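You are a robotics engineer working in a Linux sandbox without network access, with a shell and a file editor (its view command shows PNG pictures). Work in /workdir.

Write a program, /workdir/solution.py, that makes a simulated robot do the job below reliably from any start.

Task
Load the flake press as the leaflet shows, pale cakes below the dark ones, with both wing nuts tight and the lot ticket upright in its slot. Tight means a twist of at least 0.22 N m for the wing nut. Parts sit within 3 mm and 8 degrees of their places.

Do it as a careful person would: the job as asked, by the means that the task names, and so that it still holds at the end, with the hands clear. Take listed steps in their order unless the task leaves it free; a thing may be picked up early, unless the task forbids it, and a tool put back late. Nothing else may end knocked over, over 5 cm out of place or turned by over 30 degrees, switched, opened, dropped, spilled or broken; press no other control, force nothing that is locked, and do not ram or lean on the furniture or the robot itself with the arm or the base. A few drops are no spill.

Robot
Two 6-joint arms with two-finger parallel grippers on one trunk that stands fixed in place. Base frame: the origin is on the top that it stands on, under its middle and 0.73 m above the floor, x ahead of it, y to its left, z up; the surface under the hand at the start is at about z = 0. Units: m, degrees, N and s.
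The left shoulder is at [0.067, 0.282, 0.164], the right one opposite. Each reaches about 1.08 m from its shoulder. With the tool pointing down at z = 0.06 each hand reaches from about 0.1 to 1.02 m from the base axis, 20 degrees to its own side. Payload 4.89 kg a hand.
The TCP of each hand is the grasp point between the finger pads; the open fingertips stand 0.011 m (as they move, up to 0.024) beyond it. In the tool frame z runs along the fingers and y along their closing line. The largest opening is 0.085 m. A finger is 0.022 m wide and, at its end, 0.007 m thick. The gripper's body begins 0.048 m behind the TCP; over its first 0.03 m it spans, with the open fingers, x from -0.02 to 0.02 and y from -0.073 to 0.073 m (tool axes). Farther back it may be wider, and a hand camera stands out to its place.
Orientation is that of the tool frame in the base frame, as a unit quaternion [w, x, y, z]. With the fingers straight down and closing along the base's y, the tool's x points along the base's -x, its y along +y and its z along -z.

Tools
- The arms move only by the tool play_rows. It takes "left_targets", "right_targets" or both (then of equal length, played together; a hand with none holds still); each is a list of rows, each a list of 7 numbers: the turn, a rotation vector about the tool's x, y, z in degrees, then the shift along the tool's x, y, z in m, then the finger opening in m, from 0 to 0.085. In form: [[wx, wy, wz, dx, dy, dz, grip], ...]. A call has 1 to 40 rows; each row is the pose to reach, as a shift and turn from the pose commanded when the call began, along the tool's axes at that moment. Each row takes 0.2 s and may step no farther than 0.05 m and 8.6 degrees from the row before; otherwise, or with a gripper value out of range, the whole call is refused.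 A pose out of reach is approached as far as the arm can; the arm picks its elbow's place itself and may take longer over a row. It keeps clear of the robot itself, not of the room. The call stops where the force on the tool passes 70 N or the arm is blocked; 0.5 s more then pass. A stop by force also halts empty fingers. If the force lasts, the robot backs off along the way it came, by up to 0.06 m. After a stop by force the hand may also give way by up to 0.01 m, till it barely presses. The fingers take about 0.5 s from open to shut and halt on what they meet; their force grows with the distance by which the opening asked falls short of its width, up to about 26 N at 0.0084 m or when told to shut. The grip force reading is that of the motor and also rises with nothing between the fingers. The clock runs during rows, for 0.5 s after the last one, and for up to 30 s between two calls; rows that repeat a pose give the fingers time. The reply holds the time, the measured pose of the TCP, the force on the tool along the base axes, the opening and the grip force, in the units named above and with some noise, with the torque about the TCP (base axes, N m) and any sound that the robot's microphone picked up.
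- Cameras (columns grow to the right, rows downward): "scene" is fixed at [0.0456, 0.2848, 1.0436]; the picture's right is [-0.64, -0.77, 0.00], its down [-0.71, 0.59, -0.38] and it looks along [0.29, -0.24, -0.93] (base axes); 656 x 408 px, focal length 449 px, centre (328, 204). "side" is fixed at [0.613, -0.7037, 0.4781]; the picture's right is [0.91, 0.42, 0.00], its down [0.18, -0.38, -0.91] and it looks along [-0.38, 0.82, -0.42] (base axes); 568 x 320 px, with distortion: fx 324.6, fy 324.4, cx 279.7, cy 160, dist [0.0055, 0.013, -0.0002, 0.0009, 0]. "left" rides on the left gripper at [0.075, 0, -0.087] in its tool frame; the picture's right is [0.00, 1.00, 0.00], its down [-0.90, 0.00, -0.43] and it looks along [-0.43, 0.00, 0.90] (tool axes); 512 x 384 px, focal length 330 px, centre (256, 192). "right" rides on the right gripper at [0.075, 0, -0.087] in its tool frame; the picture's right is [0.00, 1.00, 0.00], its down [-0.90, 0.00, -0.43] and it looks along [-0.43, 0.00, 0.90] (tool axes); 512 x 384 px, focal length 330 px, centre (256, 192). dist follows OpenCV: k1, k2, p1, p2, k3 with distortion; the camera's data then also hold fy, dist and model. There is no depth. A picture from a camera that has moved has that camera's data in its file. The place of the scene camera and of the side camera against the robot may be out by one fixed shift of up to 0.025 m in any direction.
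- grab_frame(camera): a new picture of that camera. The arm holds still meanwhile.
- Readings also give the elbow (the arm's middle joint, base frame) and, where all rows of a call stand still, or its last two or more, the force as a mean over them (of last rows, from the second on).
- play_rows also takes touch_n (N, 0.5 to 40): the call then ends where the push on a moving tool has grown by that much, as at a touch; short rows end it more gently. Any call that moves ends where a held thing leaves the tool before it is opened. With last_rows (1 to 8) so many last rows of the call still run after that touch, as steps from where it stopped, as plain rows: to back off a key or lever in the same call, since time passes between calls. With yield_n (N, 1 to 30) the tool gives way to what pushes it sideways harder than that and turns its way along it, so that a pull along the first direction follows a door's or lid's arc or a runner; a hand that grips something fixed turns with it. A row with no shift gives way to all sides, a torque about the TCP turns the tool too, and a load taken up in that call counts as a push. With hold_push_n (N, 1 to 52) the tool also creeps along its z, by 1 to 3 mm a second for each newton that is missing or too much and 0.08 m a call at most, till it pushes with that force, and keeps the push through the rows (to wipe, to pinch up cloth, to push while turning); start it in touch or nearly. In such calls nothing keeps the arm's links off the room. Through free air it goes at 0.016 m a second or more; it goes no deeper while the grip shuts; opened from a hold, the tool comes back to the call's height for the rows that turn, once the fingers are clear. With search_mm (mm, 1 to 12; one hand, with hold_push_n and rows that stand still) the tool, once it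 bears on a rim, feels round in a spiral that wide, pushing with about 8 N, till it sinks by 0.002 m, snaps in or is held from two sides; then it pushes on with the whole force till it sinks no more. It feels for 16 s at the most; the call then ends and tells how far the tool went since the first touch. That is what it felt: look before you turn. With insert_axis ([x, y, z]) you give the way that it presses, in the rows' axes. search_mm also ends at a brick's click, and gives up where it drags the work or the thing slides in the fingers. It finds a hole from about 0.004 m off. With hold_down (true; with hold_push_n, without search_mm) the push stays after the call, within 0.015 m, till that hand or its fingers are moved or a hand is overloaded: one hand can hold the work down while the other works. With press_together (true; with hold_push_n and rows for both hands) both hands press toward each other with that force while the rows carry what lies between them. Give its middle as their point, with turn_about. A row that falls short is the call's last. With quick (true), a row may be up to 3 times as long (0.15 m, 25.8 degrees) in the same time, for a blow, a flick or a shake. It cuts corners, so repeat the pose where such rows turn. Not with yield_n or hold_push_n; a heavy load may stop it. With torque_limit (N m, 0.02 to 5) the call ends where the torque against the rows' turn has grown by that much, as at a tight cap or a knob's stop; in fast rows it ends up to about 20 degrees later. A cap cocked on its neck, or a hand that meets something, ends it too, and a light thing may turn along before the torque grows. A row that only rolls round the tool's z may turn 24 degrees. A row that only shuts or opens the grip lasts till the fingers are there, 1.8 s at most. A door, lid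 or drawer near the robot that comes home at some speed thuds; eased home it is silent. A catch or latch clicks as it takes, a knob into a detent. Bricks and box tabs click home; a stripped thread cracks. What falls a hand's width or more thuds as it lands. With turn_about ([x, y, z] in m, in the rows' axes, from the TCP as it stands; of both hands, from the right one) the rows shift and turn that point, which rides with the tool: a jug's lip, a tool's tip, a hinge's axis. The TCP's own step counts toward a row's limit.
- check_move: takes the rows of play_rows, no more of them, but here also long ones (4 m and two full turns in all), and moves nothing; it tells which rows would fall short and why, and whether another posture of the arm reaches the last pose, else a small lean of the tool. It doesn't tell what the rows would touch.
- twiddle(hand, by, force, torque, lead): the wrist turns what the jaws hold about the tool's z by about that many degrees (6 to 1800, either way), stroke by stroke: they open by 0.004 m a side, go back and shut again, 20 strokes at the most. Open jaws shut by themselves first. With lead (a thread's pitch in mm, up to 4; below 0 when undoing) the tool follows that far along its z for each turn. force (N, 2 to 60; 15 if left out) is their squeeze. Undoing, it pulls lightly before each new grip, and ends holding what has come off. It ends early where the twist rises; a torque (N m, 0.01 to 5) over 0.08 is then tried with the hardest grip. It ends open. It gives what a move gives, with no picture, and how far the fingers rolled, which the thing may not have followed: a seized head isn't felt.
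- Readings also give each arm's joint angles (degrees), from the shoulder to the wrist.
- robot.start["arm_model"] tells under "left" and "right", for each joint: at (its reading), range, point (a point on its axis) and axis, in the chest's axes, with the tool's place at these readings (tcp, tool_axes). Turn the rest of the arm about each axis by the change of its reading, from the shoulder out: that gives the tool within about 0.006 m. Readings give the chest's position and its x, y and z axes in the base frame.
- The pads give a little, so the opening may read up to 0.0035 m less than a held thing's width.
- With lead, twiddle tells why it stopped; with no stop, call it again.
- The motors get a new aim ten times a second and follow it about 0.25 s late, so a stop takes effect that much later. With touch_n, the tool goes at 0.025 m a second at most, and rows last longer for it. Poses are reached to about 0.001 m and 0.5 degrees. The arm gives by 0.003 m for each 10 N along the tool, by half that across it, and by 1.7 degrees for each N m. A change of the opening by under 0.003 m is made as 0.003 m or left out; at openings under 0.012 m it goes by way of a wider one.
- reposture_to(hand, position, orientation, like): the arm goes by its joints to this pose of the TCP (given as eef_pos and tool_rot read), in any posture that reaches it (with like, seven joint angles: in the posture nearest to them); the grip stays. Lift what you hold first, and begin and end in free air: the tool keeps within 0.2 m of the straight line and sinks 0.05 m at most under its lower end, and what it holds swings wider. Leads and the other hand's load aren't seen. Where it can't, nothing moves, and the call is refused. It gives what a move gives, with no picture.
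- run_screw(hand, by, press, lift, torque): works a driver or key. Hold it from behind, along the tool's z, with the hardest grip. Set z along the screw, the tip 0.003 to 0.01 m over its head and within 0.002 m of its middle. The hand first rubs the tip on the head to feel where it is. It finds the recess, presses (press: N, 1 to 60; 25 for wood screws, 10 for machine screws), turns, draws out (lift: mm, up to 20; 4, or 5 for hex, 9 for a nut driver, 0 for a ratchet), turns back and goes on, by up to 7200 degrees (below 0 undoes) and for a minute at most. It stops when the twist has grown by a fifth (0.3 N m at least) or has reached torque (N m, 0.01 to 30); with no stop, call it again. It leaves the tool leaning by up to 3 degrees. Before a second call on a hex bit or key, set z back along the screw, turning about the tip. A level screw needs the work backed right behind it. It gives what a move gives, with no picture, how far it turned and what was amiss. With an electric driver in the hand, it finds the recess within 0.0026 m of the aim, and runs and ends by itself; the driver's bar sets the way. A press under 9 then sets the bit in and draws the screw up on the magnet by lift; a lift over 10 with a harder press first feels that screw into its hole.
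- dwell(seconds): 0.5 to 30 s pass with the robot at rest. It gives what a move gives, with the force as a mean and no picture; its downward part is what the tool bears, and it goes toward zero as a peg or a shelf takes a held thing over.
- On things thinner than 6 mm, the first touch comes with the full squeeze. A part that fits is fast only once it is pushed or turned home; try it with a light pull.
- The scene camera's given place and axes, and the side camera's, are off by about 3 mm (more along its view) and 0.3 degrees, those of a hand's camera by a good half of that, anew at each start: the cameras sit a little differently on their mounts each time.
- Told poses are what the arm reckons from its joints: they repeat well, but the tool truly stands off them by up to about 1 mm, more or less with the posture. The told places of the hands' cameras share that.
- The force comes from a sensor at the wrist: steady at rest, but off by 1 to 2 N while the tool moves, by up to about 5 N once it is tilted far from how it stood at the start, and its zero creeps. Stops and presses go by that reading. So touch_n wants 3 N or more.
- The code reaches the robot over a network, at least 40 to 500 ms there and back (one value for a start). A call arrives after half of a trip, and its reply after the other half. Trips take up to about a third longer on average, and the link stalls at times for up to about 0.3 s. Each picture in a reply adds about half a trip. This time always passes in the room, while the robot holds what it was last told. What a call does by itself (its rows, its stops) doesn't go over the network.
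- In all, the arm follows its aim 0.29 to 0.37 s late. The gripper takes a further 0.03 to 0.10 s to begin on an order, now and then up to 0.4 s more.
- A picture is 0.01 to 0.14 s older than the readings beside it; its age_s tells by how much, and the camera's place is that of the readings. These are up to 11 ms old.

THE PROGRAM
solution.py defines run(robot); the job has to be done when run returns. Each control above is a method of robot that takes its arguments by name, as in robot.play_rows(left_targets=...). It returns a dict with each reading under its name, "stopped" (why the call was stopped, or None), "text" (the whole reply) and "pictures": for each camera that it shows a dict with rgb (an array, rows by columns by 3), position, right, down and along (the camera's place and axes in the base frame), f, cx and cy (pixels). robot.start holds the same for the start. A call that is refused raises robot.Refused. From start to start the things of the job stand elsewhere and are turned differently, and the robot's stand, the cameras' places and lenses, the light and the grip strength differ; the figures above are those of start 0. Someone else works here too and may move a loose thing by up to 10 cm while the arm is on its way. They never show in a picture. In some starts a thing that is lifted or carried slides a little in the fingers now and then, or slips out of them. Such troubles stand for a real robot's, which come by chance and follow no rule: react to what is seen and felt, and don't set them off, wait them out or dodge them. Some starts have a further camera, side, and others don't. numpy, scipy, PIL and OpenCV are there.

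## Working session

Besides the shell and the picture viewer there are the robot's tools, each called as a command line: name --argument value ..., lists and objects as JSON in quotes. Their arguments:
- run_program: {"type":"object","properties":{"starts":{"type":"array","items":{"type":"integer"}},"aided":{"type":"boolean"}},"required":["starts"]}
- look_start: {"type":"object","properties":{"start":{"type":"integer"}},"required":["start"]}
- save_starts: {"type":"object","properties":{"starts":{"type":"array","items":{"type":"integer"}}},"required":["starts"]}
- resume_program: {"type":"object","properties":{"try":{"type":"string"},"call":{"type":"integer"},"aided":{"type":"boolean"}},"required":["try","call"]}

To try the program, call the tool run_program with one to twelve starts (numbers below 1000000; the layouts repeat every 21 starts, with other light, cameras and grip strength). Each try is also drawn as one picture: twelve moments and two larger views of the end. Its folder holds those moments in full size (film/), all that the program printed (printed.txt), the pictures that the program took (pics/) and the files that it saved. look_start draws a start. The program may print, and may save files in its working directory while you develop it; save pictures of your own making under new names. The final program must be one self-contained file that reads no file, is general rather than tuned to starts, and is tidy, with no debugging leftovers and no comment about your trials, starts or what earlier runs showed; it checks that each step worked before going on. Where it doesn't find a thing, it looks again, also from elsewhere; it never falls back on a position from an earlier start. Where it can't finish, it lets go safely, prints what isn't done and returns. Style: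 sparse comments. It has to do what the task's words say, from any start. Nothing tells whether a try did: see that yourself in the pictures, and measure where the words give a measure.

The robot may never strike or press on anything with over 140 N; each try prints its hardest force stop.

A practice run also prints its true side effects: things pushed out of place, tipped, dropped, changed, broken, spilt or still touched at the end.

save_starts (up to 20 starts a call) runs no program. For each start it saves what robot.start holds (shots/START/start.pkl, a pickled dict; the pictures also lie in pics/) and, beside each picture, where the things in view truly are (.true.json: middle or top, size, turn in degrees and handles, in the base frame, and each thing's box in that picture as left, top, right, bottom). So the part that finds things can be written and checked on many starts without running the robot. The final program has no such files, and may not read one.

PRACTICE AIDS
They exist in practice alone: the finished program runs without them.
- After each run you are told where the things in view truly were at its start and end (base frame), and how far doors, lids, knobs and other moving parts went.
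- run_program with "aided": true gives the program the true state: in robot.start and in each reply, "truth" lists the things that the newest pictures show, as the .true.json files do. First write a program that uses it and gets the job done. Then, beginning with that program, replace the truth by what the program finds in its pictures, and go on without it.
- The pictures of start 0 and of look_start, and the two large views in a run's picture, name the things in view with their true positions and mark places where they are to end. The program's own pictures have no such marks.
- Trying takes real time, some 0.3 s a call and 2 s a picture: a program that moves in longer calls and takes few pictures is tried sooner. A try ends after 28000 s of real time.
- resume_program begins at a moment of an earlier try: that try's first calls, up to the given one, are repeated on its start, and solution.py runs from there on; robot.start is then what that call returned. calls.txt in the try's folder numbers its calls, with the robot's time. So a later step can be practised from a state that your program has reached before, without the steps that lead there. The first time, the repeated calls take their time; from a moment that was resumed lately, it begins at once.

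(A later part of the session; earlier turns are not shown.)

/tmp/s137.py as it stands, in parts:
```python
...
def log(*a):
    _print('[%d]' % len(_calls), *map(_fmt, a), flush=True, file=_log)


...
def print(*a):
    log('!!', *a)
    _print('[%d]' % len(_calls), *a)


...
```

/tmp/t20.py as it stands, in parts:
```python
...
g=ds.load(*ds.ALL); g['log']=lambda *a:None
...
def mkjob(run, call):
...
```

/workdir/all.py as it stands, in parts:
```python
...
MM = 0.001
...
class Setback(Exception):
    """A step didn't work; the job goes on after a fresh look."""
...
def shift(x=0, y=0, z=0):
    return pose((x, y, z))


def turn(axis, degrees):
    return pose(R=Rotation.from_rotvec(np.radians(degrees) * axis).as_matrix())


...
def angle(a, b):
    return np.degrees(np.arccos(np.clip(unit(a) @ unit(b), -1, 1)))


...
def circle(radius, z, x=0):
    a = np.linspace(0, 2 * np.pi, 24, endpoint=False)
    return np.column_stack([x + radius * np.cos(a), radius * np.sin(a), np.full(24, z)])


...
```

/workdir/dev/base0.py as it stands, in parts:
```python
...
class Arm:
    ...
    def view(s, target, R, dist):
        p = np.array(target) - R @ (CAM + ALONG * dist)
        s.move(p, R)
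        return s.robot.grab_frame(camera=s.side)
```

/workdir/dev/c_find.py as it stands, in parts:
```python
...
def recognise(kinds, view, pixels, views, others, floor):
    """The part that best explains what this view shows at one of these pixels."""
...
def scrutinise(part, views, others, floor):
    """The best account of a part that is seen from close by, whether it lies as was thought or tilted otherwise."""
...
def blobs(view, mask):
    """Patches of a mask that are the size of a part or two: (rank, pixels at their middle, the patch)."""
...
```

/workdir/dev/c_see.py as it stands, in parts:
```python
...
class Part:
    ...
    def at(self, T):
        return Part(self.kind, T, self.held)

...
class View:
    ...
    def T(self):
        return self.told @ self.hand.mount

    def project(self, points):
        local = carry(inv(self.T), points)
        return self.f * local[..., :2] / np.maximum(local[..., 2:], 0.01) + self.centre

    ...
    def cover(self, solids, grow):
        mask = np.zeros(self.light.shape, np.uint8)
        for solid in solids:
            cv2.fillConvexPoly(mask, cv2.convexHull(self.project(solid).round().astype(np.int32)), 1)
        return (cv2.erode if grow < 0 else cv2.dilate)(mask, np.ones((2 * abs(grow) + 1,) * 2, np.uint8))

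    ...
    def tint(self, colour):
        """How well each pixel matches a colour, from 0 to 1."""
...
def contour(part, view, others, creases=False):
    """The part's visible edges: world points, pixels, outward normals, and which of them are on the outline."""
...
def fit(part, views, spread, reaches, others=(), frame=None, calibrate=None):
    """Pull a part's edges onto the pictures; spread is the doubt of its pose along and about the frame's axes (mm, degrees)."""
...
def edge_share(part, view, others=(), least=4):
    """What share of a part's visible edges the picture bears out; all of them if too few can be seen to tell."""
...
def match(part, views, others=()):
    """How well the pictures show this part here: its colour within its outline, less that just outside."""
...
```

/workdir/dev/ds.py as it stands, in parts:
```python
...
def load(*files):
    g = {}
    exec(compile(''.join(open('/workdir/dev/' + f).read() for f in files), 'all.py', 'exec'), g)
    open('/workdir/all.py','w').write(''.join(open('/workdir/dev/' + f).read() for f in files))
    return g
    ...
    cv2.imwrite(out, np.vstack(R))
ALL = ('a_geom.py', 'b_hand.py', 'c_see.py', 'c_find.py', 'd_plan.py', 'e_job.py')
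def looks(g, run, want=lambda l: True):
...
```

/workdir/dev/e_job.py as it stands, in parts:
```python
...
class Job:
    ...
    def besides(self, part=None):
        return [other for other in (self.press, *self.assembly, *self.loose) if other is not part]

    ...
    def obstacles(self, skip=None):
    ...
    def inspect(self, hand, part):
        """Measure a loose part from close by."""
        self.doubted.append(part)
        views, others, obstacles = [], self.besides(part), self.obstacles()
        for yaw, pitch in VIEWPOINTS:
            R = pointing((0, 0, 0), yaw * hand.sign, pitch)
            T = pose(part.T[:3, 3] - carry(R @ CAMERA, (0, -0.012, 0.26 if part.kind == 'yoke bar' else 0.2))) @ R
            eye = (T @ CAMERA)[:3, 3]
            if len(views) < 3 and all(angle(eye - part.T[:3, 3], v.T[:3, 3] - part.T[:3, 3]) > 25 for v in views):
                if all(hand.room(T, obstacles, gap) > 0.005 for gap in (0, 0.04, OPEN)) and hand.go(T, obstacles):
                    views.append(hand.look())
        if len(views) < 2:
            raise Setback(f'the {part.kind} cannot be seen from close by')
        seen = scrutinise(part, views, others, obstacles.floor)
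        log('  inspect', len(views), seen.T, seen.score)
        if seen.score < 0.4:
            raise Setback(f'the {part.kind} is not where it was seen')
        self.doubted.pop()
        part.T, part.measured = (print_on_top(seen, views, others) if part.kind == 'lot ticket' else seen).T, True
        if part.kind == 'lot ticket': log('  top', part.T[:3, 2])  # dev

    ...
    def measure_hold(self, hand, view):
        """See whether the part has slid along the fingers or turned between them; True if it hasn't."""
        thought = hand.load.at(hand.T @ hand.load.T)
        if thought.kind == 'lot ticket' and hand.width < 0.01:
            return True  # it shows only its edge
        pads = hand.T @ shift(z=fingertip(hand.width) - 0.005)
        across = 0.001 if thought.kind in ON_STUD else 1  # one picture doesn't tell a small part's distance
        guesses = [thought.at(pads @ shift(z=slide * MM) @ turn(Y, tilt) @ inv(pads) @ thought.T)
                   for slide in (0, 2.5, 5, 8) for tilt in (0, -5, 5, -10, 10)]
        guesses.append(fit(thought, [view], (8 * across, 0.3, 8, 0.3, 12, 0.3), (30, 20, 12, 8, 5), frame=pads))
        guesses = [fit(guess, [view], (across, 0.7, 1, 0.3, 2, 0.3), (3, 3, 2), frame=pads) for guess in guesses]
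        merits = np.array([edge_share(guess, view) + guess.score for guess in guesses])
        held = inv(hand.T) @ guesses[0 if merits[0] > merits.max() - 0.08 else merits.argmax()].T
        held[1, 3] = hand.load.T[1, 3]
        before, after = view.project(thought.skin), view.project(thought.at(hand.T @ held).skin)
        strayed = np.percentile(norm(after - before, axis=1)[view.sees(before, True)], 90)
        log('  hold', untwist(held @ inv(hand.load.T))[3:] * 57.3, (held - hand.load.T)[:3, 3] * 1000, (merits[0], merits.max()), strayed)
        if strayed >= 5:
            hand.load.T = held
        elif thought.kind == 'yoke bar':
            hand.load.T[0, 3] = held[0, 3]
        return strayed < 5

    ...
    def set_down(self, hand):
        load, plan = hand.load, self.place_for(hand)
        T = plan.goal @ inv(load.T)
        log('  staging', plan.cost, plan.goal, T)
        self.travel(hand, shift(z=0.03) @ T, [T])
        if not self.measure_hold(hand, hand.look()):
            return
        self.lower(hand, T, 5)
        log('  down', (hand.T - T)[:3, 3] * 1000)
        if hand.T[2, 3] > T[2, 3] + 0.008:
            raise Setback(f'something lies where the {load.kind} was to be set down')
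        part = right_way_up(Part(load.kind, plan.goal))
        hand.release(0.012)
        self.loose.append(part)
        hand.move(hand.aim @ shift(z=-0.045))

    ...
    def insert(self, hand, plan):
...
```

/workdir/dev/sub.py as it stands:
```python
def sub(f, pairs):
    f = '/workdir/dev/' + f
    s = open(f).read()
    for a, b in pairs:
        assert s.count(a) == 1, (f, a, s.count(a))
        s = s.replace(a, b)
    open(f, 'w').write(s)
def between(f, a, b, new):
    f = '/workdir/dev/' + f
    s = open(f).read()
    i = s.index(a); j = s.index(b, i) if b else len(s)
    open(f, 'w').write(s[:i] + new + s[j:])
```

```bash
cd /workdir/dev; /tmp/lg 051_start3157 0 30 1500 | head; cat c_find.py
```

```text
[25] press right 3 <[327.4, 73.7, -0.0] yaw 20.3 tilt 0.0> 0.8212 [-0.4, 0.2, -2.8, 0.1, 0.1, 0.0]
[25]   seated? pale cake -1 [-1.0, 0.1, -0.9] 1.631 0
[25]   seated? pale cake 1 [-0.9, -1.6, -0.8] 4.291 0
[25] survey ((pale cake <[203.5, 277.7, 19.0] yaw -11.9 tilt 0.0> 0.8567) (pale cake <[202.8, 395.8, 19.0] yaw 59.3 tilt 0.0> 0.8252) (parting plate <[311.8, -170.2, 22.5] yaw -0.3 tilt 0.0> 0.8911) (parting plate <[311.9, -84.9, 22.5] yaw 0.1 tilt 0.0> 0.8907) (dark cake <[298.0, 381.3, 19.0] yaw -21.8 tilt 0.0> 0.7434) (dark cake <[336.2, 274.6, 19.0] yaw 1.7 tilt 0.0> 0.7284) (follower block <[412.7, 371.1, 25.0] yaw 32.1 tilt 0.0> 0.8225) (follower block <[438.9, 219.6, 40.7] yaw 3.4 tilt 69.9> 0.5389) (yoke bar <[399.1, -149.9, 17.0] yaw 90.2 tilt 0.0> 0.8094) (die spring <[242.2, 188.1, 9.0] yaw -179.5 tilt 90.0> 0.8408) (die spring <[282.6, 265.5, 24.0] yaw -2.2 tilt 0.0> 0.8169) (wing nut <[253.5, -242.5, 21.5] yaw 91.5 tilt 0.0> 0.7275) (wing nut <[216.0, -85.9, 21.5] yaw 48.2 tilt 0.0> 0.7269) (lot ticket <[314.4, -235.2, 36.0] yaw -0.5 tilt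 0.0> 0.7846))
[25] == pale cake None


# ---------------------------------------------------------------- finding things

CELL = 0.003
CHART = np.moveaxis(np.mgrid[0.02:0.75:CELL, -0.75:0.75:CELL], 0, -1)
BOARD_HALF = np.array([0.114, 0.114])
LEAFLET = np.array([(x, y, z) for x, z in ((0, 0), (0.193, 0.265), (0.193, 0)) for y in (-0.21, 0.21)])
LOOSE, FLAT = (15, 15, 10, 12, 12, 25), (15, 15, 0.01, 0.01, 0.01, 25)
SURE = 0.45
LEVELS = (0, BOARD_TOP, BOARD_TOP + 9)


def chart(views, colour, z):
    """The bench from above at this height: 1 where it has the colour, -1 where not, 0 where unseen."""
    total, count = 0, 1e-6
    for view in views:
        pixels = view.project(np.dstack([CHART, np.full(CHART.shape[:2], z)]))
        seen = view.sees(pixels)
        total, count = total + seen * (2 * sample(view.tint(colour), pixels) - 1), count + seen
    return (total / count).astype(np.float32)


def find_patch(image, inner, outer, yaws):
    """Where the image is high in the inner rectangle and low in the rest of the outer one: (score, pose)."""
    reach = int(norm(np.abs(outer).max(0)) / CELL) + 1
    cells = np.moveaxis(np.mgrid[-reach:reach + 1, -reach:reach + 1], 0, -1) * CELL
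    best = -np.inf, None
    for yaw in yaws:
        local = cells @ turn(Z, yaw)[:2, :2]
        inside, within = (ramp(np.minimum(local - low, high - local).min(2), -CELL / 2, CELL / 2) for low, high in (inner, outer))
        kernel = inside / inside.sum() - (within - inside) / (within - inside).sum()
        scores = cv2.filter2D(image, -1, kernel, borderType=cv2.BORDER_CONSTANT) / 2
        if scores.max() > best[0]:
            best = scores.max(), shift(*CHART[np.unravel_index(scores.argmax(), scores.shape)]) @ turn(Z, yaw)
    return best


def within(T, half):
    return (np.abs((CHART - T[:2, 3]) @ T[:2, :2]) < half).all(2)


def find_leaflet(views):
    image = chart(views, 'white', 0.004) - chart(views, 'mat', 0)
    score, T = find_patch(image / 2, ((0, -0.21), (0.02, 0.21)), ((-0.02, -0.25), (0.02, 0.25)), range(-20, 21, 2))
    return carry(T, LEAFLET) if score > 0.35 else None


def find_boards(views):
    image = (chart(views, 'wood', BOARD_TOP * MM) - chart(views, 'mat', BOARD_TOP * MM)) / 2
    boards = []
    for _ in range(2):
        score, T = find_patch(image, (-BOARD_HALF, BOARD_HALF), (-BOARD_HALF - 0.012, BOARD_HALF + 0.012), range(-45, 45))
        if score > 0.35:
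            boards.append(T)
            image[within(T, BOARD_HALF)] = -1
    return boards


def find_press(views):
    """The press's pose, but for which of its long sides has the slot."""
    half = PRESS.size[:2] / 2
    score, T = find_patch(chart(views, 'steel', BED_TOP * MM), (-half, half), (-half - 0.02, half + 0.02), range(0, 180, 3))
    return T if score > 0.25 else None


def slot_darkness(press, views, others):
    line = np.linspace((-12, SLOT_Y, SLOT_TOP + 0.5), (12, SLOT_Y, SLOT_TOP + 0.5), 25) * MM
    light = [sample(view.light, view.project(carry(press.T, line))[None])[0][in_sight(press, line, view, others)]
             - np.median(view.light[view.tint('steel') > 0.5]) for view in views]
    return -np.concatenate([*light, [0]]).mean()


def resting(kind):
    """The turns in which a part may come to lie."""
    if kind == 'wing nut':
        ways = [(np.eye(4), 180), (turn(X, 122), 360)] + [(turn(X, 90) @ turn(Z, roll), 360) for roll in (-22, 22)]
    else:
        ways = [(np.eye(4), {'die spring': 1, 'yoke bar': 180, 'lot ticket': 180}.get(kind, 90)), (turn(X, 90), 180)]
    if kind == 'lot ticket':
        ways.append((turn(Y, 90), 180))
    return [turn(Z, yaw) @ R for R, span in ways for yaw in range(0, span, 10 if kind == 'yoke bar' else 30)]


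def right_way_up(part):
    if part.kind != 'wing nut' and part.T[2, 2] < 0:
        part.T = part.T @ turn(X, 180)
    return part


def print_on_top(ticket, views, others):
    """The ticket with its top at the end that bears the print."""
    lead = 0
    for view, face in itertools.product(views, (-2.05, 2.05)):
        shades = []
        for end in (1, -1):
            patch = box(np.linspace(-10, 10, 15), [face], end * np.linspace(11, 21, 11)) * MM
            seen = in_sight(Part(ticket.kind, ticket.T, True), patch, view, others)
            if seen.mean() > 0.7:
                pixels = view.project(carry(ticket.T, patch[seen]))
                shades.append((sample(view.light, pixels[None]).std(), sample(view.tint('yellow'), pixels[None]).mean()))
        if len(shades) == 2 and min(tint for _, tint in shades) > 0.6:
            lead += shades[0][0] - shades[1][0]
    return ticket if lead > -0.03 else ticket.at(ticket.T @ turn(X, 180))


def touches(part, other):
    return part.distance(other.skin) < 0.005


def settle(part, views, others):
    """Fit the part again as resting on the bench, a board or a pedestal, and level if it nearly is."""
    upward = max((s * axis for axis in part.T[:3, :3].T for s in (1, -1)), key=lambda axis: axis[2])
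    slack = 7 if views[0].T[2, 3] > 0.35 else 3.5
    T = part.T
    if angle(upward, Z) < 1.7 * slack:
        T = pose(T[:3, 3], (turn(swing(upward, Z), 1) @ T)[:3, :3])
    levels = LEVELS if part.kind == 'parting plate' else LEVELS[:2]
    drop = min((level * MM - part.at(T).foot for level in levels), key=abs)
    propped = any(touches(part, other) for other in others)
    part.score -= 0.1 if propped else 0.2 if abs(drop) < slack * MM else 0.25
    if abs(drop) < slack * MM:
        return max(part, fit(part.at(shift(z=drop) @ T), views, FLAT, (5, 3, 2, 2), others), key=lambda part: part.score)
    return part


def height_seen(colour, view, pixel, views):
    """The height at which the ray through this pixel has this colour in all views."""
    heights = np.arange(0, 0.15, 0.002)
    ray = np.array([view.point(pixel, z) for z in heights])
    agreement = np.prod([0.05 + np.where(v.sees(v.project(ray)), sample(v.tint(colour), v.project(ray)[None])[0], 0.5)
                         for v in views], axis=0)
    return np.average(heights, weights=agreement ** 2)


def recognise(kinds, view, pixels, views, others, floor):
    """The part that best explains what this view shows at one of these pixels."""
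    views = [v for v in views if v.sees(v.project(view.point(pixels[0], 0.02)))]
    reach = 8 if view.T[2, 3] > 0.35 else 14
    guesses = []
    for kind, pixel in itertools.product(kinds, pixels):
        ground = floor(view.point(pixel, 0.02)[None])[0]
        aloft = height_seen(COLOURS[kind], view, pixel, views)
        for height in [0] + [aloft] * int(aloft > ground + SHAPES[kind].size.min() / 2 + 0.012):
            tries = [Part(kind, pose(view.point(pixel, max(height, ground - Part(kind, R).foot))) @ R) for R in resting(kind)]
            tries = [fit(part, [view], FLAT, (reach, reach * 0.6), others) for part in tries]
            guesses += sorted(tries, key=lambda part: -part.score)[:7 if kind == 'wing nut' else 3]
    best = max(part.score for part in guesses)
    guesses = [fit(part, views, LOOSE, (reach, reach * 0.7, 5, 4, 3, 2, 2), others) for part in guesses if part.score > best - 0.3]
    guesses = [right_way_up(part) for part in guesses if -0.008 < part.foot < 0.14]
    guesses = [settle(part, views, others) for part in guesses]
    return max(guesses, key=lambda part: part.score + 0.04 * part.upright, default=None)


def scrutinise(part, views, others, floor):
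    """The best account of a part that is seen from close by, whether it lies as was thought or tilted otherwise."""
    def refit(T):
        return settle(right_way_up(fit(part.at(T), views, LOOSE, (14, 10, 7, 5, 4, 3, 2, 2), others)), views, others)

    def merit(seen):
        return seen.score + 0.5 * np.mean([edge_share(seen, view, others) for view in views])

    first = refit(part.T)
    if first.score > 0.7 and merit(first) > 1.05 and first.T[2, 2] > 0.99:
        return first
    rivals = [refit(first.T @ turn(axis, tilt)) for axis in (X, Y, Z) for tilt in (-22, 22)]
    rivals.append(recognise([part.kind], views[0], [views[0].project(part.T[:3, 3])], views, others, floor) or first)
    best = max(rivals, key=merit)
    return best if merit(best) > merit(first) + 0.04 else first


def blobs(view, mask):
    """Patches of a mask that are the size of a part or two: (rank, pixels at their middle, the patch)."""
    count, labels, stats, middles = cv2.connectedComponentsWithStats(mask)
    hidden = cv2.dilate(np.pad(view.blind, 1, constant_values=1), np.ones((7, 7), np.uint8))[1:-1, 1:-1]
    depth = cv2.distanceTransform(mask, cv2.DIST_L2, 3)
    for i in range(1, count):
        area = stats[i, cv2.CC_STAT_AREA] * (view.T[2, 3] / view.f) ** 2
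        if 0.00009 < area < 0.013 and stats[i, cv2.CC_STAT_AREA] > 20:
            patch = labels == i
            thickest = np.array(np.unravel_index((depth * patch).argmax(), mask.shape)[::-1], float)
            yield area * (0.3 if hidden[patch].any() else 1), [middles[i]] + [thickest] * int(norm(thickest - middles[i]) > 8), patch


def cloth(view):
    """Where a view from above shows more blue in one piece than two springs would."""
    blue = cv2.morphologyEx((view.tint('blue') > 0.5).astype(np.uint8), cv2.MORPH_CLOSE, np.ones((11, 11), np.uint8))
    _, labels, stats, _ = cv2.connectedComponentsWithStats(blue)
    large = stats[:, cv2.CC_STAT_AREA] * (view.T[2, 3] / view.f) ** 2 > 0.003
    return cv2.dilate(blue * large[labels], np.ones((9, 9), np.uint8))


def find_parts(views, kinds, known, floor):
    """All parts of these kinds that the views show besides the known ones."""
    found = []
    for colour in dict.fromkeys(COLOURS[kind] for kind in kinds):
        masks = [cv2.morphologyEx((view.tint(colour) > 0.5).astype(np.uint8), cv2.MORPH_CLOSE, np.ones((3, 3), np.uint8))
                 * (1 - view.blind) for view in views]
        fresh = [part for part in known if part.colour == colour]
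        for _ in range(30):
            for (view, mask), part in itertools.product(zip(views, masks), fresh):
                above = [solid for other in known if other.foot > part.T[2, 3] for solid in other.solids]
                mask[view.cover(part.solids, 3) > view.cover(above, -2)] = 0
            spots = [(*blob, view, mask) for view, mask in zip(views, masks) for blob in blobs(view, mask)
                     if on_bench(view.point(blob[1][0], 0.02))]
            if not spots:
                break
            _, pixels, patch, view, mask = max(spots, key=lambda spot: spot[0])
            part = recognise([k for k in kinds if COLOURS[k] == colour], view, pixels, views, known + found, floor)
            fresh = [part] if part and part.score > SURE and not any(overlap(part, p) for p in known + found) else []
            found += fresh
            if not fresh:
                mask[patch] = 0
    return sorted(found, key=lambda part: -part.score)


def on_bench(point):
    return 0.04 < point[0] < 0.66 and abs(point[1]) < 0.64


def overlap(part, other):
    return other.kind != 'press' and (np.abs(carry(inv(other.T), part.T[:3, 3])) < other.shape.size / 2).all()


def stand_under(part):
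    """Points of the pedestal or the holder that a plate or the ticket is laid out on."""
    if part.kind == 'parting plate' and part.foot > (BOARD_TOP + 5) * MM:
        half, top = (13, 13), part.foot
    elif part.slotted:
        half, top = (19, 8), part.foot + 0.012
    else:
        return []
    grid = box(*(np.linspace(-h, h, 10) for h in half), [0]) * MM
    return carry(shift(*part.T[:2, 3], top) @ turn(Z, heading(part.T[:3, 0])), grid)
```

```bash
cd /workdir/dev; cat c_see.py; cat /tmp/t20.py
```

```text
# ---------------------------------------------------------------- seeing

COLOURS = {'pale cake': 'yellow', 'wing nut': 'yellow', 'lot ticket': 'yellow', 'dark cake': 'brown', 'yoke bar': 'red',
           'die spring': 'blue', 'parting plate': 'white', 'follower block': 'white', 'press': 'steel'}
MAT_CHROMA = np.array([-0.2, -0.12])


def ramp(x, zero, one):
    return np.clip((x - zero) / (one - zero), 0, 1)


class Part:
    def __init__(self, kind, T, held=False):
        self.kind, self.T, self.held = kind, T, held
        self.shape = PRESS if kind == 'press' else SHAPES[kind]
        self.colour = COLOURS[kind]
        self.score, self.measured = 0, False

    @property
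    def upright(self):
        return self.T[2, 2] > 0.85

    @property
    def slotted(self):
        return self.kind == 'lot ticket' and self.upright

    @property
    def solids(self):
        return [carry(self.T, solid) for solid in self.shape.solids]

    @property
    def skin(self):
        return carry(self.T, self.shape.skin)

    @property
    def foot(self):
        return carry(self.T, self.shape.corners)[:, 2].min()

    def at(self, T):
        return Part(self.kind, T, self.held)

    def distance(self, points):
        half = self.shape.size / 2
        return box_distance(carry(inv(self.T), points), np.array([[-half, half]])).min()


class View:
    def __init__(self, picture, hand):
        self.hand = hand
        self.told = pose(picture['position'], np.column_stack([picture[k] for k in ('right', 'down', 'along')]))
        self.f, self.centre = picture['f'], np.array([picture['cx'], picture['cy']]) - 0.5
        self.rgb = cv2.GaussianBlur(picture['rgb'].astype(np.float32), (0, 0), 0.7)
        light = np.log(self.rgb + 4)
        self.chroma, self.light = light[..., [0, 2]] - light[..., [1]], light[..., 1]
        self.maps = {}
        self.blind = self.cover(carry(hand.T, hand_corners(hand.gap)[:8]), 7)
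        if hand.load:
            self.blind |= self.cover(hand.load.at(hand.T @ hand.load.T).solids, 10)
        if hand.cast is None:
            u, v = self.chroma[self.blind == 0].T
            green = (u < -0.08) & (v < 0.04) & (v > -0.3)
            hand.cast = np.array([np.median(u[green]), np.median(v[green])]) - MAT_CHROMA

    @property
    def T(self):
        return self.told @ self.hand.mount

    def project(self, points):
        local = carry(inv(self.T), points)
        return self.f * local[..., :2] / np.maximum(local[..., 2:], 0.01) + self.centre

    def point(self, pixel, z):
        ray = self.T[:3, :3] @ np.append((pixel - self.centre) / self.f, 1)
        return self.T[:3, 3] + ray * (z - self.T[2, 3]) / ray[2]

    def cover(self, solids, grow):
        mask = np.zeros(self.light.shape, np.uint8)
        for solid in solids:
            cv2.fillConvexPoly(mask, cv2.convexHull(self.project(solid).round().astype(np.int32)), 1)
        return (cv2.erode if grow < 0 else cv2.dilate)(mask, np.ones((2 * abs(grow) + 1,) * 2, np.uint8))

    def sees(self, pixels, held=False):
        size = np.array(self.blind.shape[::-1])
        inside = ((pixels > 1) & (pixels < size - 2)).all(-1)
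        col, row = np.moveaxis(pixels.clip(0, size - 1).round().astype(int), -1, 0)
        return inside if held else inside & (self.blind[row, col] == 0)

    def tint(self, colour):
        """How well each pixel matches a colour, from 0 to 1."""
        if colour not in self.maps:
            u, v = np.moveaxis(self.chroma - self.hand.cast, -1, 0)
            grey = ramp(np.hypot(u - 0.005, 0.75 * (v + 0.02)), 0.16, 0.08)
            glint = ramp(v + 2.5 * u, 0, -0.1) * ramp(v - 0.22 * ramp(self.light, 5.15, 5.4), -0.27, -0.37)
            self.maps[colour] = {
                'mat': lambda: ramp(u, -0.06, -0.14) * ramp(v, 0.06, -0.02),
                'wood': lambda: ramp(np.hypot(u - 0.16, 0.7 * (v + 0.29)), 0.12, 0.05),
                'yellow': lambda: np.maximum(ramp(v, -0.36, -0.56) * ramp(v + 1.6 * u, 0.08, -0.08), glint),
                'brown': lambda: ramp(u, 0.18, 0.29) * ramp(v + 1.6 * u, -0.08, 0.08) * ramp(v + 0.42 * u, 0.04, -0.04),
                'red': lambda: ramp(u, 0.18, 0.42) * ramp(v + 0.48 * u, -0.04, 0.06),
                'blue': lambda: ramp(v, 0.05, 0.3),
                'white': lambda: grey * ramp(self.light, 4.3, 4.7),
                'steel': lambda: grey * ramp(self.light, 5.2, 4.8),
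            }[colour]().astype(np.float32)
        return self.maps[colour]


def sample(image, pixels):
    pixels = pixels.astype(np.float32)
    return cv2.remap(image, pixels[..., 0], pixels[..., 1], cv2.INTER_LINEAR, borderMode=cv2.BORDER_REPLICATE)


def in_sight(part, points, view, others):
    """Which of these points of a part nothing hides from the camera."""
    world = carry(part.T, points)
    seen = view.sees(view.project(world), part.held)
    if part.slotted and not part.held:
        seen &= points[:, 2] > -0.012
    for body in (part, *others):
        if seen.any() and (body is part or near_ray(body, part, view)):
            back = inv(body.T)
            seen[seen] = ~body.shape.hides(carry(back, world[seen]), carry(back, view.T[:3, 3]))
    return seen


def near_ray(body, part, view):
    reach = (norm(body.shape.size) + norm(part.shape.size)) / 2
    return segment_distance(body.T[None, :3, 3], part.T[:3, 3], view.T[:3, 3]) < reach


def contour(part, view, others, creases=False):
    """The part's visible edges: world points, pixels, outward normals, and which of them are on the outline."""
    shape = part.shape
    rays = carry(inv(part.T), view.T[:3, 3]) - shape.points
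    left, right = (shape.left * rays).sum(1) > 0, (shape.right * rays).sum(1) > 0
    picks = np.flatnonzero((left != right) | (left & shape.crisp & creases))
    picks = picks[in_sight(part, shape.points[picks], view, others)]
    world = carry(part.T, shape.points[picks])
    pixels, ahead, outside = view.project(carry(part.T, shape.points[picks] + MM * np.array(
        [np.zeros((len(picks), 3)), shape.tangents[picks], (shape.left + shape.right)[picks]])))
    normals = (ahead - pixels)[:, ::-1] * (1, -1)
    lengths = norm(normals, axis=1)
    normals *= (np.where((normals * (outside - pixels)).sum(1) < 0, -1, 1) / (lengths + 1e-9))[:, None]
    return world, pixels, normals, (left != right)[picks], lengths * norm(world - view.T[:3, 3], axis=1) / (view.f * MM)


def edge_offsets(part, view, pixels, normals, rim, reach):
    """How far along each normal the picture's edge lies, and how clear it is."""
    step = max(0.5, reach / 8)
    ticks = np.arange(-round(reach / step) - 4, round(reach / step) + 5) * step
    lines = pixels[:, None] + ticks[:, None] * normals[:, None]
    tint = sample(view.tint(part.colour), lines)
    total = np.cumsum(tint, axis=1)
    drop = (total[:, 3:-5] - total[:, :-8] - total[:, 7:-1] + total[:, 4:-4]) / 3
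    strength = drop.clip(0)
    if reach < FINE:
        rgb = sample(view.rgb, lines)
        slope = norm(rgb[:, 5:-3] - rgb[:, 3:-5], axis=2) / (rgb.mean((1, 2))[:, None] + 30)
        strength = slope * np.where(rim[:, None], 0.15 + strength, 0.4)
    strength = strength * view.sees(lines[:, 4:-4] + 2 * normals[:, None], part.held)
    ticks = ticks[4:-4]
    best = (strength * (1 - 0.4 * (ticks / reach) ** 2)).argmax(1).clip(1, len(ticks) - 2)
    before, peak, after = np.take_along_axis(slope if reach < FINE else strength, best[:, None] + (-1, 0, 1), 1).T
    nudge = (0.5 * (before - after) / np.minimum(before - 2 * peak + after, -1e-4)).clip(-1, 1)
    clarity = np.take_along_axis(strength, best[:, None], 1)[:, 0]
    return ticks[best] + nudge * step, ramp(clarity, 0.01, 0.12) if reach < FINE else ramp(clarity, 0.15, 0.7)


FINE = 3.5
MOUNT_SPREAD = (2.0, 2.0, 2.5, 0.2, 0.2, 0.2)


def fit(part, views, spread, reaches, others=(), frame=None, calibrate=None):
    """Pull a part's edges onto the pictures; spread is the doubt of its pose along and about the frame's axes (mm, degrees)."""
    scale = np.array(([MM] * 3 + [np.pi / 180] * 3) * 2)
    stiffness = 1 / (np.array((*spread, *MOUNT_SPREAD)) * scale) ** 2
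    if calibrate is None:
        stiffness[6:] *= 1e12
    frame = pose(part.T[:3, 3]) if frame is None else frame
    start, moved = inv(frame) @ part.T, np.zeros(12)
    for reach in reaches:
        rows, offsets, weights = [np.zeros((0, 12))], [[]], [[]]
        for view in views:
            world, pixels, normals, rim, length = contour(part, view, others, reach < FINE)
            if len(world) < 4:
                continue
            offset, clarity = edge_offsets(part, view, pixels, normals, rim, reach)
            local = carry(inv(view.T), world)
            pull = np.column_stack([normals, -(normals * local[:, :2]).sum(1) / local[:, 2]]) * view.f / local[:, 2:]
            along, lever = pull @ view.T[:3, :3].T @ frame[:3, :3], carry(inv(frame), world) - moved[:3]
            rows.append(np.hstack([along, np.cross(lever, along), -pull, -np.cross(local, pull)]))
            offsets.append(offset)
            weights.append(clarity * length.clip(0, 1))
        J, offsets, weights = np.vstack(rows), np.concatenate(offsets), np.concatenate(weights)
        if calibrate is not None:
            moved[6:] = untwist(calibrate.mount)
        noise, step = max(0.6, 0.3 * reach), np.zeros(12)
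        for width in (3 * noise, 1.5 * noise, noise):
            w = 0.25 * weights / noise ** 2 / (1 + ((offsets - J @ step) / width) ** 2)
            step = np.linalg.solve(J.T @ (J * w[:, None]) + np.diag(stiffness), J.T @ (w * offsets) - stiffness * moved)
        moved += step
        part = part.at(frame @ twist(moved[:6]) @ start)
        if calibrate is not None:
            calibrate.mount = twist(moved[6:])
    part.score = match(part, views, others)
    return part


def edge_share(part, view, others=(), least=4):
    """What share of a part's visible edges the picture bears out; all of them if too few can be seen to tell."""
    _, pixels, normals, rim, length = contour(part, view, others, creases=True)
    if length.clip(0, 1).sum() < least:
        return 1
    offset, clarity = edge_offsets(part, view, pixels, normals, rim, 3)
    return np.average(clarity * ramp(np.abs(offset), 2, 1), weights=length.clip(0, 1))


def match(part, views, others=()):
    """How well the pictures show this part here: its colour within its outline, less that just outside."""
    scores, weights = [0], [0.05]
    for view in views:
        _, pixels, normals, _, length = contour(part, view, others)
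        if len(pixels) < 6:
            continue
        skin = part.shape.skin[::max(1, len(part.shape.skin) // 400)]
        inner = view.project(carry(part.T, skin[in_sight(part, skin, view, others)]))
        outer = pixels + 2.5 * normals
        own = view.cover(part.solids, 0)
        free = view.sees(outer, part.held) & (sample(own, outer[None])[0] == 0)
        if len(inner) and free.any():
            tint = view.tint(part.colour)
            lining = np.average(sample(tint, (pixels - (3 if part.shape is CAKE else 1.5) * normals)[None])[0], weights=length)
            inside = (sample(tint, inner[None]).mean() + lining) / 2
            scores.append(inside - np.average(sample(tint, outer[None, free])[0], weights=length[free]))
            weights.append(len(inner) / len(skin))
    return np.average(scores, weights=weights)
import sys; sys.path.insert(0,'/workdir/dev')
import ds, pickle, numpy as np, time
g=ds.load(*ds.ALL); g['log']=lambda *a:None
globals().update({k:v for k,v in g.items() if not k.startswith('__')})
def mkjob(run, call):
    start=pickle.load(open('/workdir/shots/0/start.pkl','rb'))
    class R: Refused=ValueError
    R.start=start
    job=Job(R)
    l=[l for l in pickle.load(open(f'/workdir/runs/{run}/looks.pkl','rb')) if l['call']>=call][0]
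    job.press=Part('press',l['press']); job.seated=dict(l['seated']); job.stands=l['stands']; job.boards=l['boards']; job.leaflet=l['leaflet']; job.bare=l['bare']
    job.loose=[Part(*p) for p in l['loose']]
    return job,l
if __name__=='__main__':
    job,l=mkjob('024_start105',434)
    hand=job.hands[1]
    nut=[p for p in job.loose if p.kind=='wing nut' and not p.upright][0]
    print(nut.T.round(3))
    for yaw in range(0,360,30):
        part=nut.at(pose(nut.T[:3,3])@turn(Z,yaw)@pose(R=nut.T[:3,:3]))
        job.loose=[p for p in job.loose if p.upright]+[part]
        obs=job.obstacles(part)
        t=time.time(); opts=grasps(hand,part,obs)
        ground=Ground(job.bare,obs); spots=ground.spots(hand,part)
        out=[]
        for o in opts:
            load=part.at(inv(o.T)@part.T)
            p=staging(hand,load,o.width,o.T[2,:3],spots,ground,150)
            z=load.T[:3,2]
            out.append((round(o.cost),round(angle(o.T[:3,2],-Z)),round(wrap(180-np.degrees(np.arctan2(z[0],z[2])))),p and round(p.cost)))
        print(yaw,len(opts),len(spots),[o for o in out if abs(o[2])<115][:12],round(time.time()-t,1))
```

```bash
cat > /tmp/t50.py <<'E'
import sys; sys.path.insert(0,'/tmp')
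from t20 import *
import cv2
def mkview(job,l):
    hand=job.hands[l['side']=='right']
    class H: pass
    h=H(); h.T=l['T']; h.gap=l['gap']; h.mount=l['mount']; h.cast=l['cast']; h.load=l['load'] and Part(*l['load'],True)
    pic=dict(l['pic'],rgb=cv2.imdecode(l['pic']['rgb'],1))
    return View(pic,h)
def looks(run): return pickle.load(open(f'/workdir/runs/{run}/looks.pkl','rb'))
def draw(view,parts,others=(),centre=None,half=90,zoom=2,tint=None):
    im=view.rgb.astype(np.uint8)[...,::-1].copy() if tint is None else cv2.cvtColor((view.tint(tint)*255).astype(np.uint8),cv2.COLOR_GRAY2BGR)
    im=cv2.resize(im,None,fx=zoom,fy=zoom)
    for p,c in zip(parts,((0,0,255),(0,255,0),(255,0,0))):
        for q in contour(p,view,others,True)[1]: cv2.circle(im,tuple(((q+.5)*zoom).astype(int).tolist()),1,c,-1)
    c=(view.project(parts[0].T[:3,3] if centre is None else centre)*zoom).astype(int)
    im=np.pad(im,((half*zoom,)*2,(half*zoom,)*2,(0,0)))
    c=c.clip(0,np.array(im.shape[1::-1])-2*half*zoom)
    return im[c[1]:c[1]+2*half*zoom,c[0]:c[0]+2*half*zoom]
if __name__=='__main__':
    run='051_start3157'
    job,l=mkjob(run,316)
    L=[l for l in looks(run) if 315<l['call']<=328]
    views=[mkview(job,l) for l in L]
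    part=Part(*L[-1]['part'])
    print(part.T)
    cv2.imwrite('/tmp/m.png',np.vstack([np.hstack([draw(v,[part],tint=t,half=80) for v in views]) for t in (None,'white')]))
E
cd /workdir/dev; python3 /tmp/t50.py
```

```text
[[ 5.23177129e-03 -1.23946782e-01 -9.92275075e-01  4.33120632e-01]
 [ 9.99985300e-01 -7.64621000e-04  5.36793358e-03  2.11960941e-01]
 [-1.42405246e-03 -9.92288572e-01  1.23940960e-01  3.75777444e-02]
 [ 0.00000000e+00  0.00000000e+00  0.00000000e+00  1.00000000e+00]]
```

View /tmp/m.png

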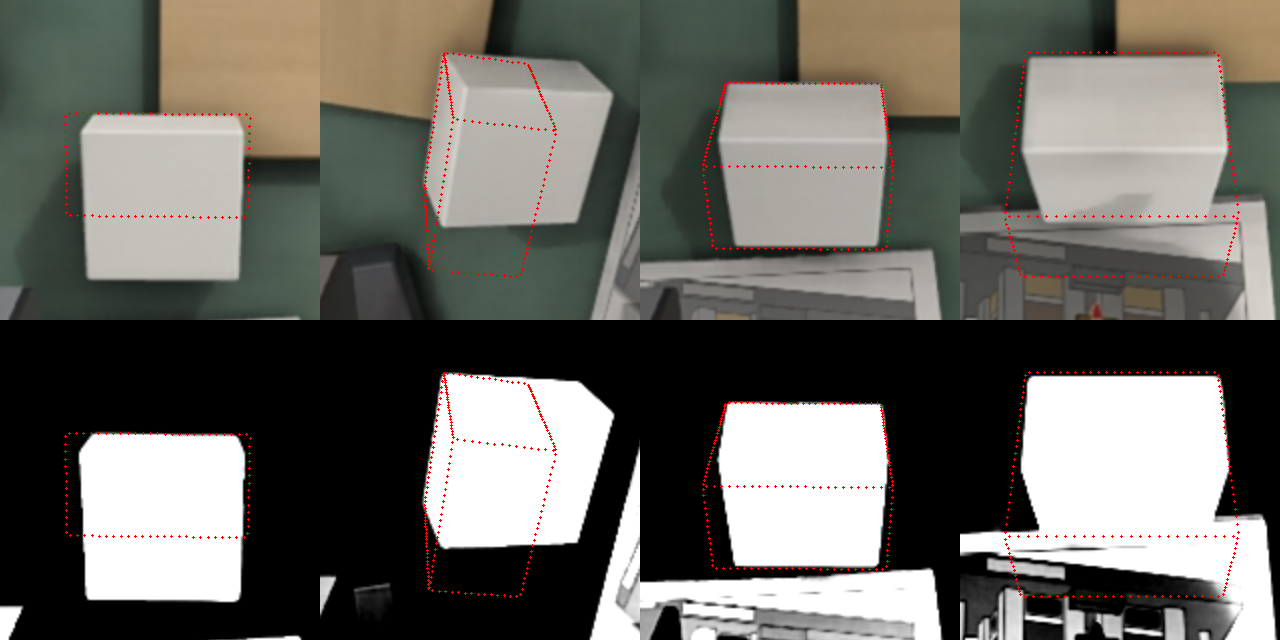

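```bash
cat > /tmp/t51.py <<'E'
import sys; sys.path.insert(0,'/tmp')
from t50 import *
run='051_start3157'
job,l=mkjob(run,316)
L=[l for l in looks(run) if 315<l['call']<=324]
views=[mkview(job,l) for l in L]
part=Part(*L[0]['part'])
job.loose=[p for p in job.loose if p.kind!='follower block']
others=job.besides(); floor=job.obstacles().floor
def f(p): return p and ((p.T[:3,3]*1000).round(1).tolist(),round(angle(p.T[:3,2],Z)),round(p.score,2),round(np.mean([edge_share(p,v,others) for v in views]),2))
print(f(part))
print(f(scrutinise(part,views,others,floor)))
for v in views:
    px=v.project(part.T[:3,3])
    print('centre',px, f(recognise([part.kind],v,[px],views,others,floor)))
    mask=(v.tint(part.colour)>0.5).astype(np.uint8)*(1-v.blind)
    for a,pix,patch in blobs(v,mask):
        if (patch&(v.cover(part.solids,0)>0)).any(): print(' blob',a,pix,f(recognise([part.kind],v,pix,views,others,floor)))
E
cd /workdir/dev; python3 /tmp/t51.py
```

```text
([438.9, 219.6, 40.7], 70, 0, np.float64(0.08))
([433.1, 212.0, 37.6], 83, np.float64(0.46), np.float64(0.3))
centre [255.77978148 170.5100172 ] ([433.1, 212.0, 37.6], 83, np.float64(0.46), np.float64(0.3))
 blob 0.0035855293522541643 [array([244.38820862, 178.82947846])] ([443.5, 212.5, 22.0], 20, np.float64(0.84), np.float64(0.78))
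centre [257.24915129 169.87003848] ([443.5, 212.5, 22.0], 20, np.float64(0.85), np.float64(0.77))
 blob 0.0031009926000512235 [array([262.09886924, 166.30516092])] ([443.5, 212.5, 22.0], 20, np.float64(0.84), np.float64(0.78))
centre [255.38169455 172.03720002] ([443.5, 212.5, 22.0], 20, np.float64(0.84), np.float64(0.78))
 blob 0.0029184510378736815 [array([244.1685151, 162.1327788])] ([443.5, 212.5, 22.1], 20, np.float64(0.85), np.float64(0.77))
 blob 0.002262743600436443 [array([258.8332936 , 293.36154488]), array([268., 340.])] ([552.6, 237.0, 76.3], 10, np.float64(0.04), np.float64(0.31))
```

```bash
cd /workdir/runs; python3 - <<'E'
import glob,re,collections,numpy as np
ins=collections.defaultdict(list); hold=collections.defaultdict(list); pre=collections.defaultdict(list)
for f in sorted(glob.glob('0[3-5]*_start*/log.txt')):
    if int(f[:3])<36: continue
    kind=None
    for l in open(f):
        m=re.match(r'\[(\d+)\] == (\w+ \w+) (None|\w+ \w+)',l)
        if m: kind=m[2] if m[3]=='None' else m[3]
        m=re.match(r'\[(\d+)\]   inspect \d <.*> (\S+)',l)
        if m: ins[kind].append((float(m[2]),f[:13],m[1]))
        m=re.match(r'\[(\d+)\]   hold .* \((\S+) (\S+)\)',l)
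        if m: hold[kind].append((float(m[3]),f[:13],m[1]))
        m=re.match(r'\[(\d+)\]   pre-grasp .* (\S+)$',l)
        if m: pre[kind].append((float(m[2]),f[:13],m[1]))
for name,d in (('inspect',ins),('hold',hold),('pre',pre)):
    print(name)
    for k,v in d.items():
        v.sort(); print(' ',k,len(v),'med',v[len(v)//2][0],[(round(a,2),b,c) for a,b,c in v if not(b=='051_start3157' and int(c)>345)][:6])
E
```

```text
inspect
  pale cake 138 med 0.8349 [(0.76, '037_start238/', '116'), (0.77, '047_start2109', '72'), (0.78, '047_start2130', '72'), (0.78, '045_start1017', '93'), (0.78, '045_start1017', '68'), (0.78, '047_start2130', '101')]
  parting plate 84 med 0.961 [(0.88, '036_start239/', '224'), (0.94, '051_start3157', '197'), (0.95, '051_start3164', '170'), (0.95, '043_start249/', '154'), (0.95, '037_start243/', '152'), (0.95, '043_start244/', '129')]
  dark cake 86 med 0.7125 [(0.56, '043_start246/', '190'), (0.57, '036_start240/', '291'), (0.58, '045_start1017', '238'), (0.59, '051_start3151', '240'), (0.61, '051_start3180', '266'), (0.63, '043_start251/', '216')]
  follower block 85 med 0.8532 [(0.46, '051_start3157', '324'), (0.77, '043_start246/', '240'), (0.78, '047_start2109', '324'), (0.8, '043_start245/', '290'), (0.81, '043_start249/', '290'), (0.81, '043_start246/', '265')]
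  yoke bar 46 med 0.8467 [(0.78, '051_start3150', '366'), (0.79, '036_start231/', '384'), (0.8, '047_start2100', '366'), (0.81, '037_start235/', '447'), (0.82, '043_start249/', '326'), (0.82, '047_start2108', '554')]
  die spring 90 med 0.832 [(0.7, '047_start2108', '622'), (0.71, '036_start240/', '416'), (0.72, '045_start1017', '360'), (0.73, '047_start2109', '408'), (0.74, '051_start3180', '404'), (0.77, '036_start231/', '447')]
  wing nut 164 med 0.8175 [(0.0, '043_start250/', '597'), (0.0, '047_start2109', '1061'), (0.0, '047_start2109', '1135'), (0.0, '047_start2109', '1209'), (0.0, '047_start2109', '1283'), (0.0, '047_start2109', '1357')]
  lot ticket 49 med 0.7626 [(0.0, '037_start234/', '782'), (0.54, '039_start234/', '45'), (0.56, '037_start234/', '766'), (0.64, '043_start251/', '712'), (0.67, '047_start2130', '803'), (0.68, '049_start2109', '271')]
hold
  pale cake 143 med 1.525 [(1.3, '051_start3151', '88'), (1.3, '045_start1016', '103'), (1.31, '051_start3158', '115'), (1.31, '036_start240/', '131'), (1.33, '045_start1017', '55'), (1.41, '036_start240/', '108')]
  parting plate 83 med 1.569 [(1.01, '051_start3154', '157'), (1.05, '043_start249/', '164'), (1.09, '047_start2108', '187'), (1.11, '036_start232/', '141'), (1.16, '037_start235/', '169'), (1.17, '043_start247/', '162')]
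  dark cake 88 med 1.405 [(1.29, '036_start231/', '277'), (1.29, '043_start246/', '200'), (1.31, '043_start244/', '200'), (1.32, '047_start2119', '228'), (1.33, '045_start1016', '225'), (1.34, '036_start231/', '302')]
  follower block 104 med 1.203 [(0.58, '051_start3157', '341'), (0.59, '051_start3157', '344'), (0.63, '051_start3157', '338'), (0.93, '051_start3154', '282'), (0.94, '045_start1017', '273'), (0.95, '037_start235/', '278')]
  yoke bar 41 med 1.571 [(1.47, '043_start245/', '361'), (1.47, '043_start244/', '311'), (1.5, '051_start3155', '401'), (1.5, '051_start3164', '351'), (1.5, '043_start247/', '334'), (1.51, '036_start237/', '299')]
  die spring 90 med 1.477 [(1.11, '051_start3150', '451'), (1.13, '036_start231/', '457'), (1.17, '036_start240/', '451'), (1.17, '045_start1016', '455'), (1.2, '051_start3158', '447'), (1.27, '051_start3180', '445')]
  wing nut 139 med 1.496 [(1.06, '047_start2119', '514'), (1.16, '045_start1016', '592'), (1.17, '047_start2106', '604'), (1.18, '036_start237/', '572'), (1.21, '047_start2108', '700'), (1.22, '036_start237/', '470')]
  lot ticket 1 med 1.703 [(1.7, '036_start239/', '863')]
pre
  pale cake 138 med 0.6955 [(0.52, '037_start238/', '49'), (0.53, '036_start240/', '102'), (0.53, '036_start239/', '93'), (0.53, '045_start1016', '97'), (0.53, '043_start248/', '49'), (0.53, '036_start239/', '49')]
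  parting plate 84 med 0.9005 [(0.71, '036_start239/', '229'), (0.79, '051_start3154', '147'), (0.84, '043_start248/', '135'), (0.85, '036_start237/', '113'), (0.86, '051_start3156', '118'), (0.86, '047_start2106', '118')]
  dark cake 86 med 0.6147 [(-0.0, '043_start245/', '194'), (0.27, '051_start3155', '214'), (0.49, '037_start238/', '242'), (0.49, '045_start1017', '242'), (0.51, '036_start240/', '295'), (0.52, '051_start3180', '270')]
  follower block 85 med 0.7317 [(0.33, '051_start3157', '328'), (0.64, '043_start249/', '294'), (0.65, '037_start242/', '275'), (0.65, '043_start245/', '319'), (0.66, '037_start238/', '267'), (0.66, '051_start3157', '299')]
  yoke bar 46 med 0.844 [(-0.05, '043_start246/', '305'), (0.0, '037_start233/', '305'), (0.79, '037_start235/', '386'), (0.81, '043_start249/', '330'), (0.81, '037_start241/', '358'), (0.81, '037_start233/', '355')]
  die spring 90 med 0.8112 [(0.0, '036_start237/', '329'), (0.72, '047_start2108', '626'), (0.76, '043_start248/', '368'), (0.77, '051_start3150', '442'), (0.78, '047_start2100', '438'), (0.78, '037_start234/', '367')]
  wing nut 139 med 0.7802 [(0.0, '051_start3180', '475'), (0.11, '036_start236/', '402'), (0.68, '036_start237/', '536'), (0.68, '047_start2100', '477'), (0.68, '051_start3158', '551'), (0.68, '047_start2108', '765')]
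  lot ticket 46 med 0.5712 [(0.47, '051_start3169', '818'), (0.48, '043_start244/', '678'), (0.49, '051_start3155', '865'), (0.49, '037_start243/', '721'), (0.5, '037_start241/', '759'), (0.5, '043_start250/', '892')]
```

```bash
cd /workdir/dev; python3 - <<'E'
from sub import *
sub('c_find.py', [
("""    rivals.append(recognise([part.kind], views[0], [views[0].project(part.T[:3, 3])], views, others, floor) or first)
""", """    for view in views:
        weight = view.tint(part.colour) * view.cover(first.solids, 12) + 1e-6 * view.cover(part.solids, 0) + 1e-12
        middle = (np.indices(weight.shape)[::-1] * weight).sum((1, 2)) / weight.sum()
        rivals.append(recognise([part.kind], view, [middle], views, others, floor) or first)
"""),
])
sub('c_find.py', [
("""        weight = view.tint(part.colour) * view.cover(first.solids, 12) + 1e-6 * view.cover(part.solids, 0) + 1e-12
        middle = (np.indices(weight.shape)[::-1] * weight).sum((1, 2)) / weight.sum()
        rivals.append(recognise([part.kind], view, [middle], views, others, floor) or first)
""", """        shown = np.argwhere(view.tint(part.colour) * view.cover(first.solids, 12) > 0.5)[:, ::-1]
        if len(shown) > 100:
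            rivals.append(recognise([part.kind], view, [shown.mean(0)], views, others, floor) or first)
"""),
])
between('e_job.py', "        guesses = [thought.at(pads @ shift(z=slide * MM)", "        held = inv(hand.T) @ guesses[", """
        def moved(slide, tilt):
            return thought.at(pads @ shift(z=slide * MM) @ turn(Y, tilt) @ inv(pads) @ thought.T)

        def sought(guess):
            return fit(guess, [view], (8 * across, 0.3, 8, 0.3, 12, 0.3), (30, 20, 12, 8, 5), frame=pads)

        def rated(guesses):
            guesses = [fit(guess, [view], (across, 0.7, 1, 0.3, 2, 0.3), (3, 3, 2), frame=pads) for guess in guesses]
            return guesses, np.array([edge_share(guess, view) + guess.score for guess in guesses])

        guesses, merits = rated([moved(slide, tilt) for slide in (0, 2.5, 5, 8) for tilt in (0, -5, 5, -10, 10)] + [sought(thought)])
        if merits.max() < 0.75:
            guesses, merits = rated(guesses + [sought(moved(slide, tilt)) for slide in (0, 10, 20) for tilt in range(-90, 91, 15)])
""")
sub('e_job.py', [
("if seen.score < 0.4:\n            raise Setback(f'the {part.kind} is not where", "if seen.score < 0.5:\n            raise Setback(f'the {part.kind} is not where"),
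("""        if hand.T[2, 3] > T[2, 3] + 0.008:
            raise""", """        if hand.T[2, 3] > T[2, 3] + 0.008 and not load.balked:
            load.balked = True  # if it touches early once more, it hangs lower than was thought
            raise"""),
])
sub('c_see.py', [("self.score, self.measured = 0, False", "self.score, self.measured, self.balked = 0, False, False")])
E
grep -n "def measure_hold" -A36 e_job.py; python3 /tmp/t51.py | head -2
cat > /tmp/t52.py <<'E'
import sys; sys.path.insert(0,'/tmp')
from t50 import *
import t20,time
run='051_start3157'
job,l=mkjob(run,316)
t20.g['log']=lambda *a: print([np.round(x,2).tolist() if not isinstance(x,str) else x for x in a])
ims=[]
for l in [l for l in looks(run) if l['call'] in (338,341,344,383)]:
    v=mkview(job,l); h=v.hand; h.width=h.gap
    t=time.time(); before=h.load.at(h.T@h.load.T); job.measure_hold(h,v); print(time.time()-t)
    ims.append(draw(v,[before,h.load.at(h.T@h.load.T)],half=150,zoom=1))
cv2.imwrite('/tmp/m.png',np.hstack(ims))
E
python3 /tmp/t52.py
```

```text
265:    def measure_hold(self, hand, view):
266-        """See whether the part has slid along the fingers or turned between them; True if it hasn't."""
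267-        thought = hand.load.at(hand.T @ hand.load.T)
268-        if thought.kind == 'lot ticket' and hand.width < 0.01:
269-            return True  # it shows only its edge
270-        pads = hand.T @ shift(z=fingertip(hand.width) - 0.005)
271-        across = 0.001 if thought.kind in ON_STUD else 1  # one picture doesn't tell a small part's distance
272-
273-        def moved(slide, tilt):
274-            return thought.at(pads @ shift(z=slide * MM) @ turn(Y, tilt) @ inv(pads) @ thought.T)
275-
276-        def sought(guess):
277-            return fit(guess, [view], (8 * across, 0.3, 8, 0.3, 12, 0.3), (30, 20, 12, 8, 5), frame=pads)
278-
279-        def rated(guesses):
280-            guesses = [fit(guess, [view], (across, 0.7, 1, 0.3, 2, 0.3), (3, 3, 2), frame=pads) for guess in guesses]
281-            return guesses, np.array([edge_share(guess, view) + guess.score for guess in guesses])
282-
283-        guesses, merits = rated([moved(slide, tilt) for slide in (0, 2.5, 5, 8) for tilt in (0, -5, 5, -10, 10)] + [sought(thought)])
284-        if merits.max() < 0.75:
285-            guesses, merits = rated(guesses + [sought(moved(slide, tilt)) for slide in (0, 10, 20) for tilt in range(-90, 91, 15)])
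286-        held = inv(hand.T) @ guesses[0 if merits[0] > merits.max() - 0.08 else merits.argmax()].T
287-        held[1, 3] = hand.load.T[1, 3]
288-        before, after = view.project(thought.skin), view.project(thought.at(hand.T @ held).skin)
289-        strayed = np.percentile(norm(after - before, axis=1)[view.sees(before, True)], 90)
290-        log('  hold', untwist(held @ inv(hand.load.T))[3:] * 57.3, (held - hand.load.T)[:3, 3] * 1000, (merits[0], merits.max()), strayed)
291-        if strayed >= 5:
292-            hand.load.T = held
293-        elif thought.kind == 'yoke bar':
294-            hand.load.T[0, 3] = held[0, 3]
295-        return strayed < 5
296-
297-    # putting it in
298-
299-    def deliver(self, hand, kind):
300-        self.check_hold(hand)
301-        if self.located_by is not hand:
([438.9, 219.6, 40.7], 70, 0, np.float64(0.08))
([443.5, 212.5, 22.0], 20, np.float64(0.84), np.float64(0.78))
['  hold', [0.03, -62.26, -0.24], [1.1, 0.0, 25.46], [0.53, 1.44], 106.14]
0.4316270351409912
['  hold', [0.03, -20.48, -0.02], [-3.28, 0.0, 29.13], [0.51, 1.73], 71.56]
0.4163069725036621
['  hold', [-0.01, -24.0, 0.08], [-3.2, 0.0, 29.26], [0.58, 1.74], 76.11]
0.4246852397918701
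['  hold', [0.03, -24.19, 0.06], [-3.46, 0.0, 31.17], [0.58, 1.61], 78.07]
0.42072224617004395
```

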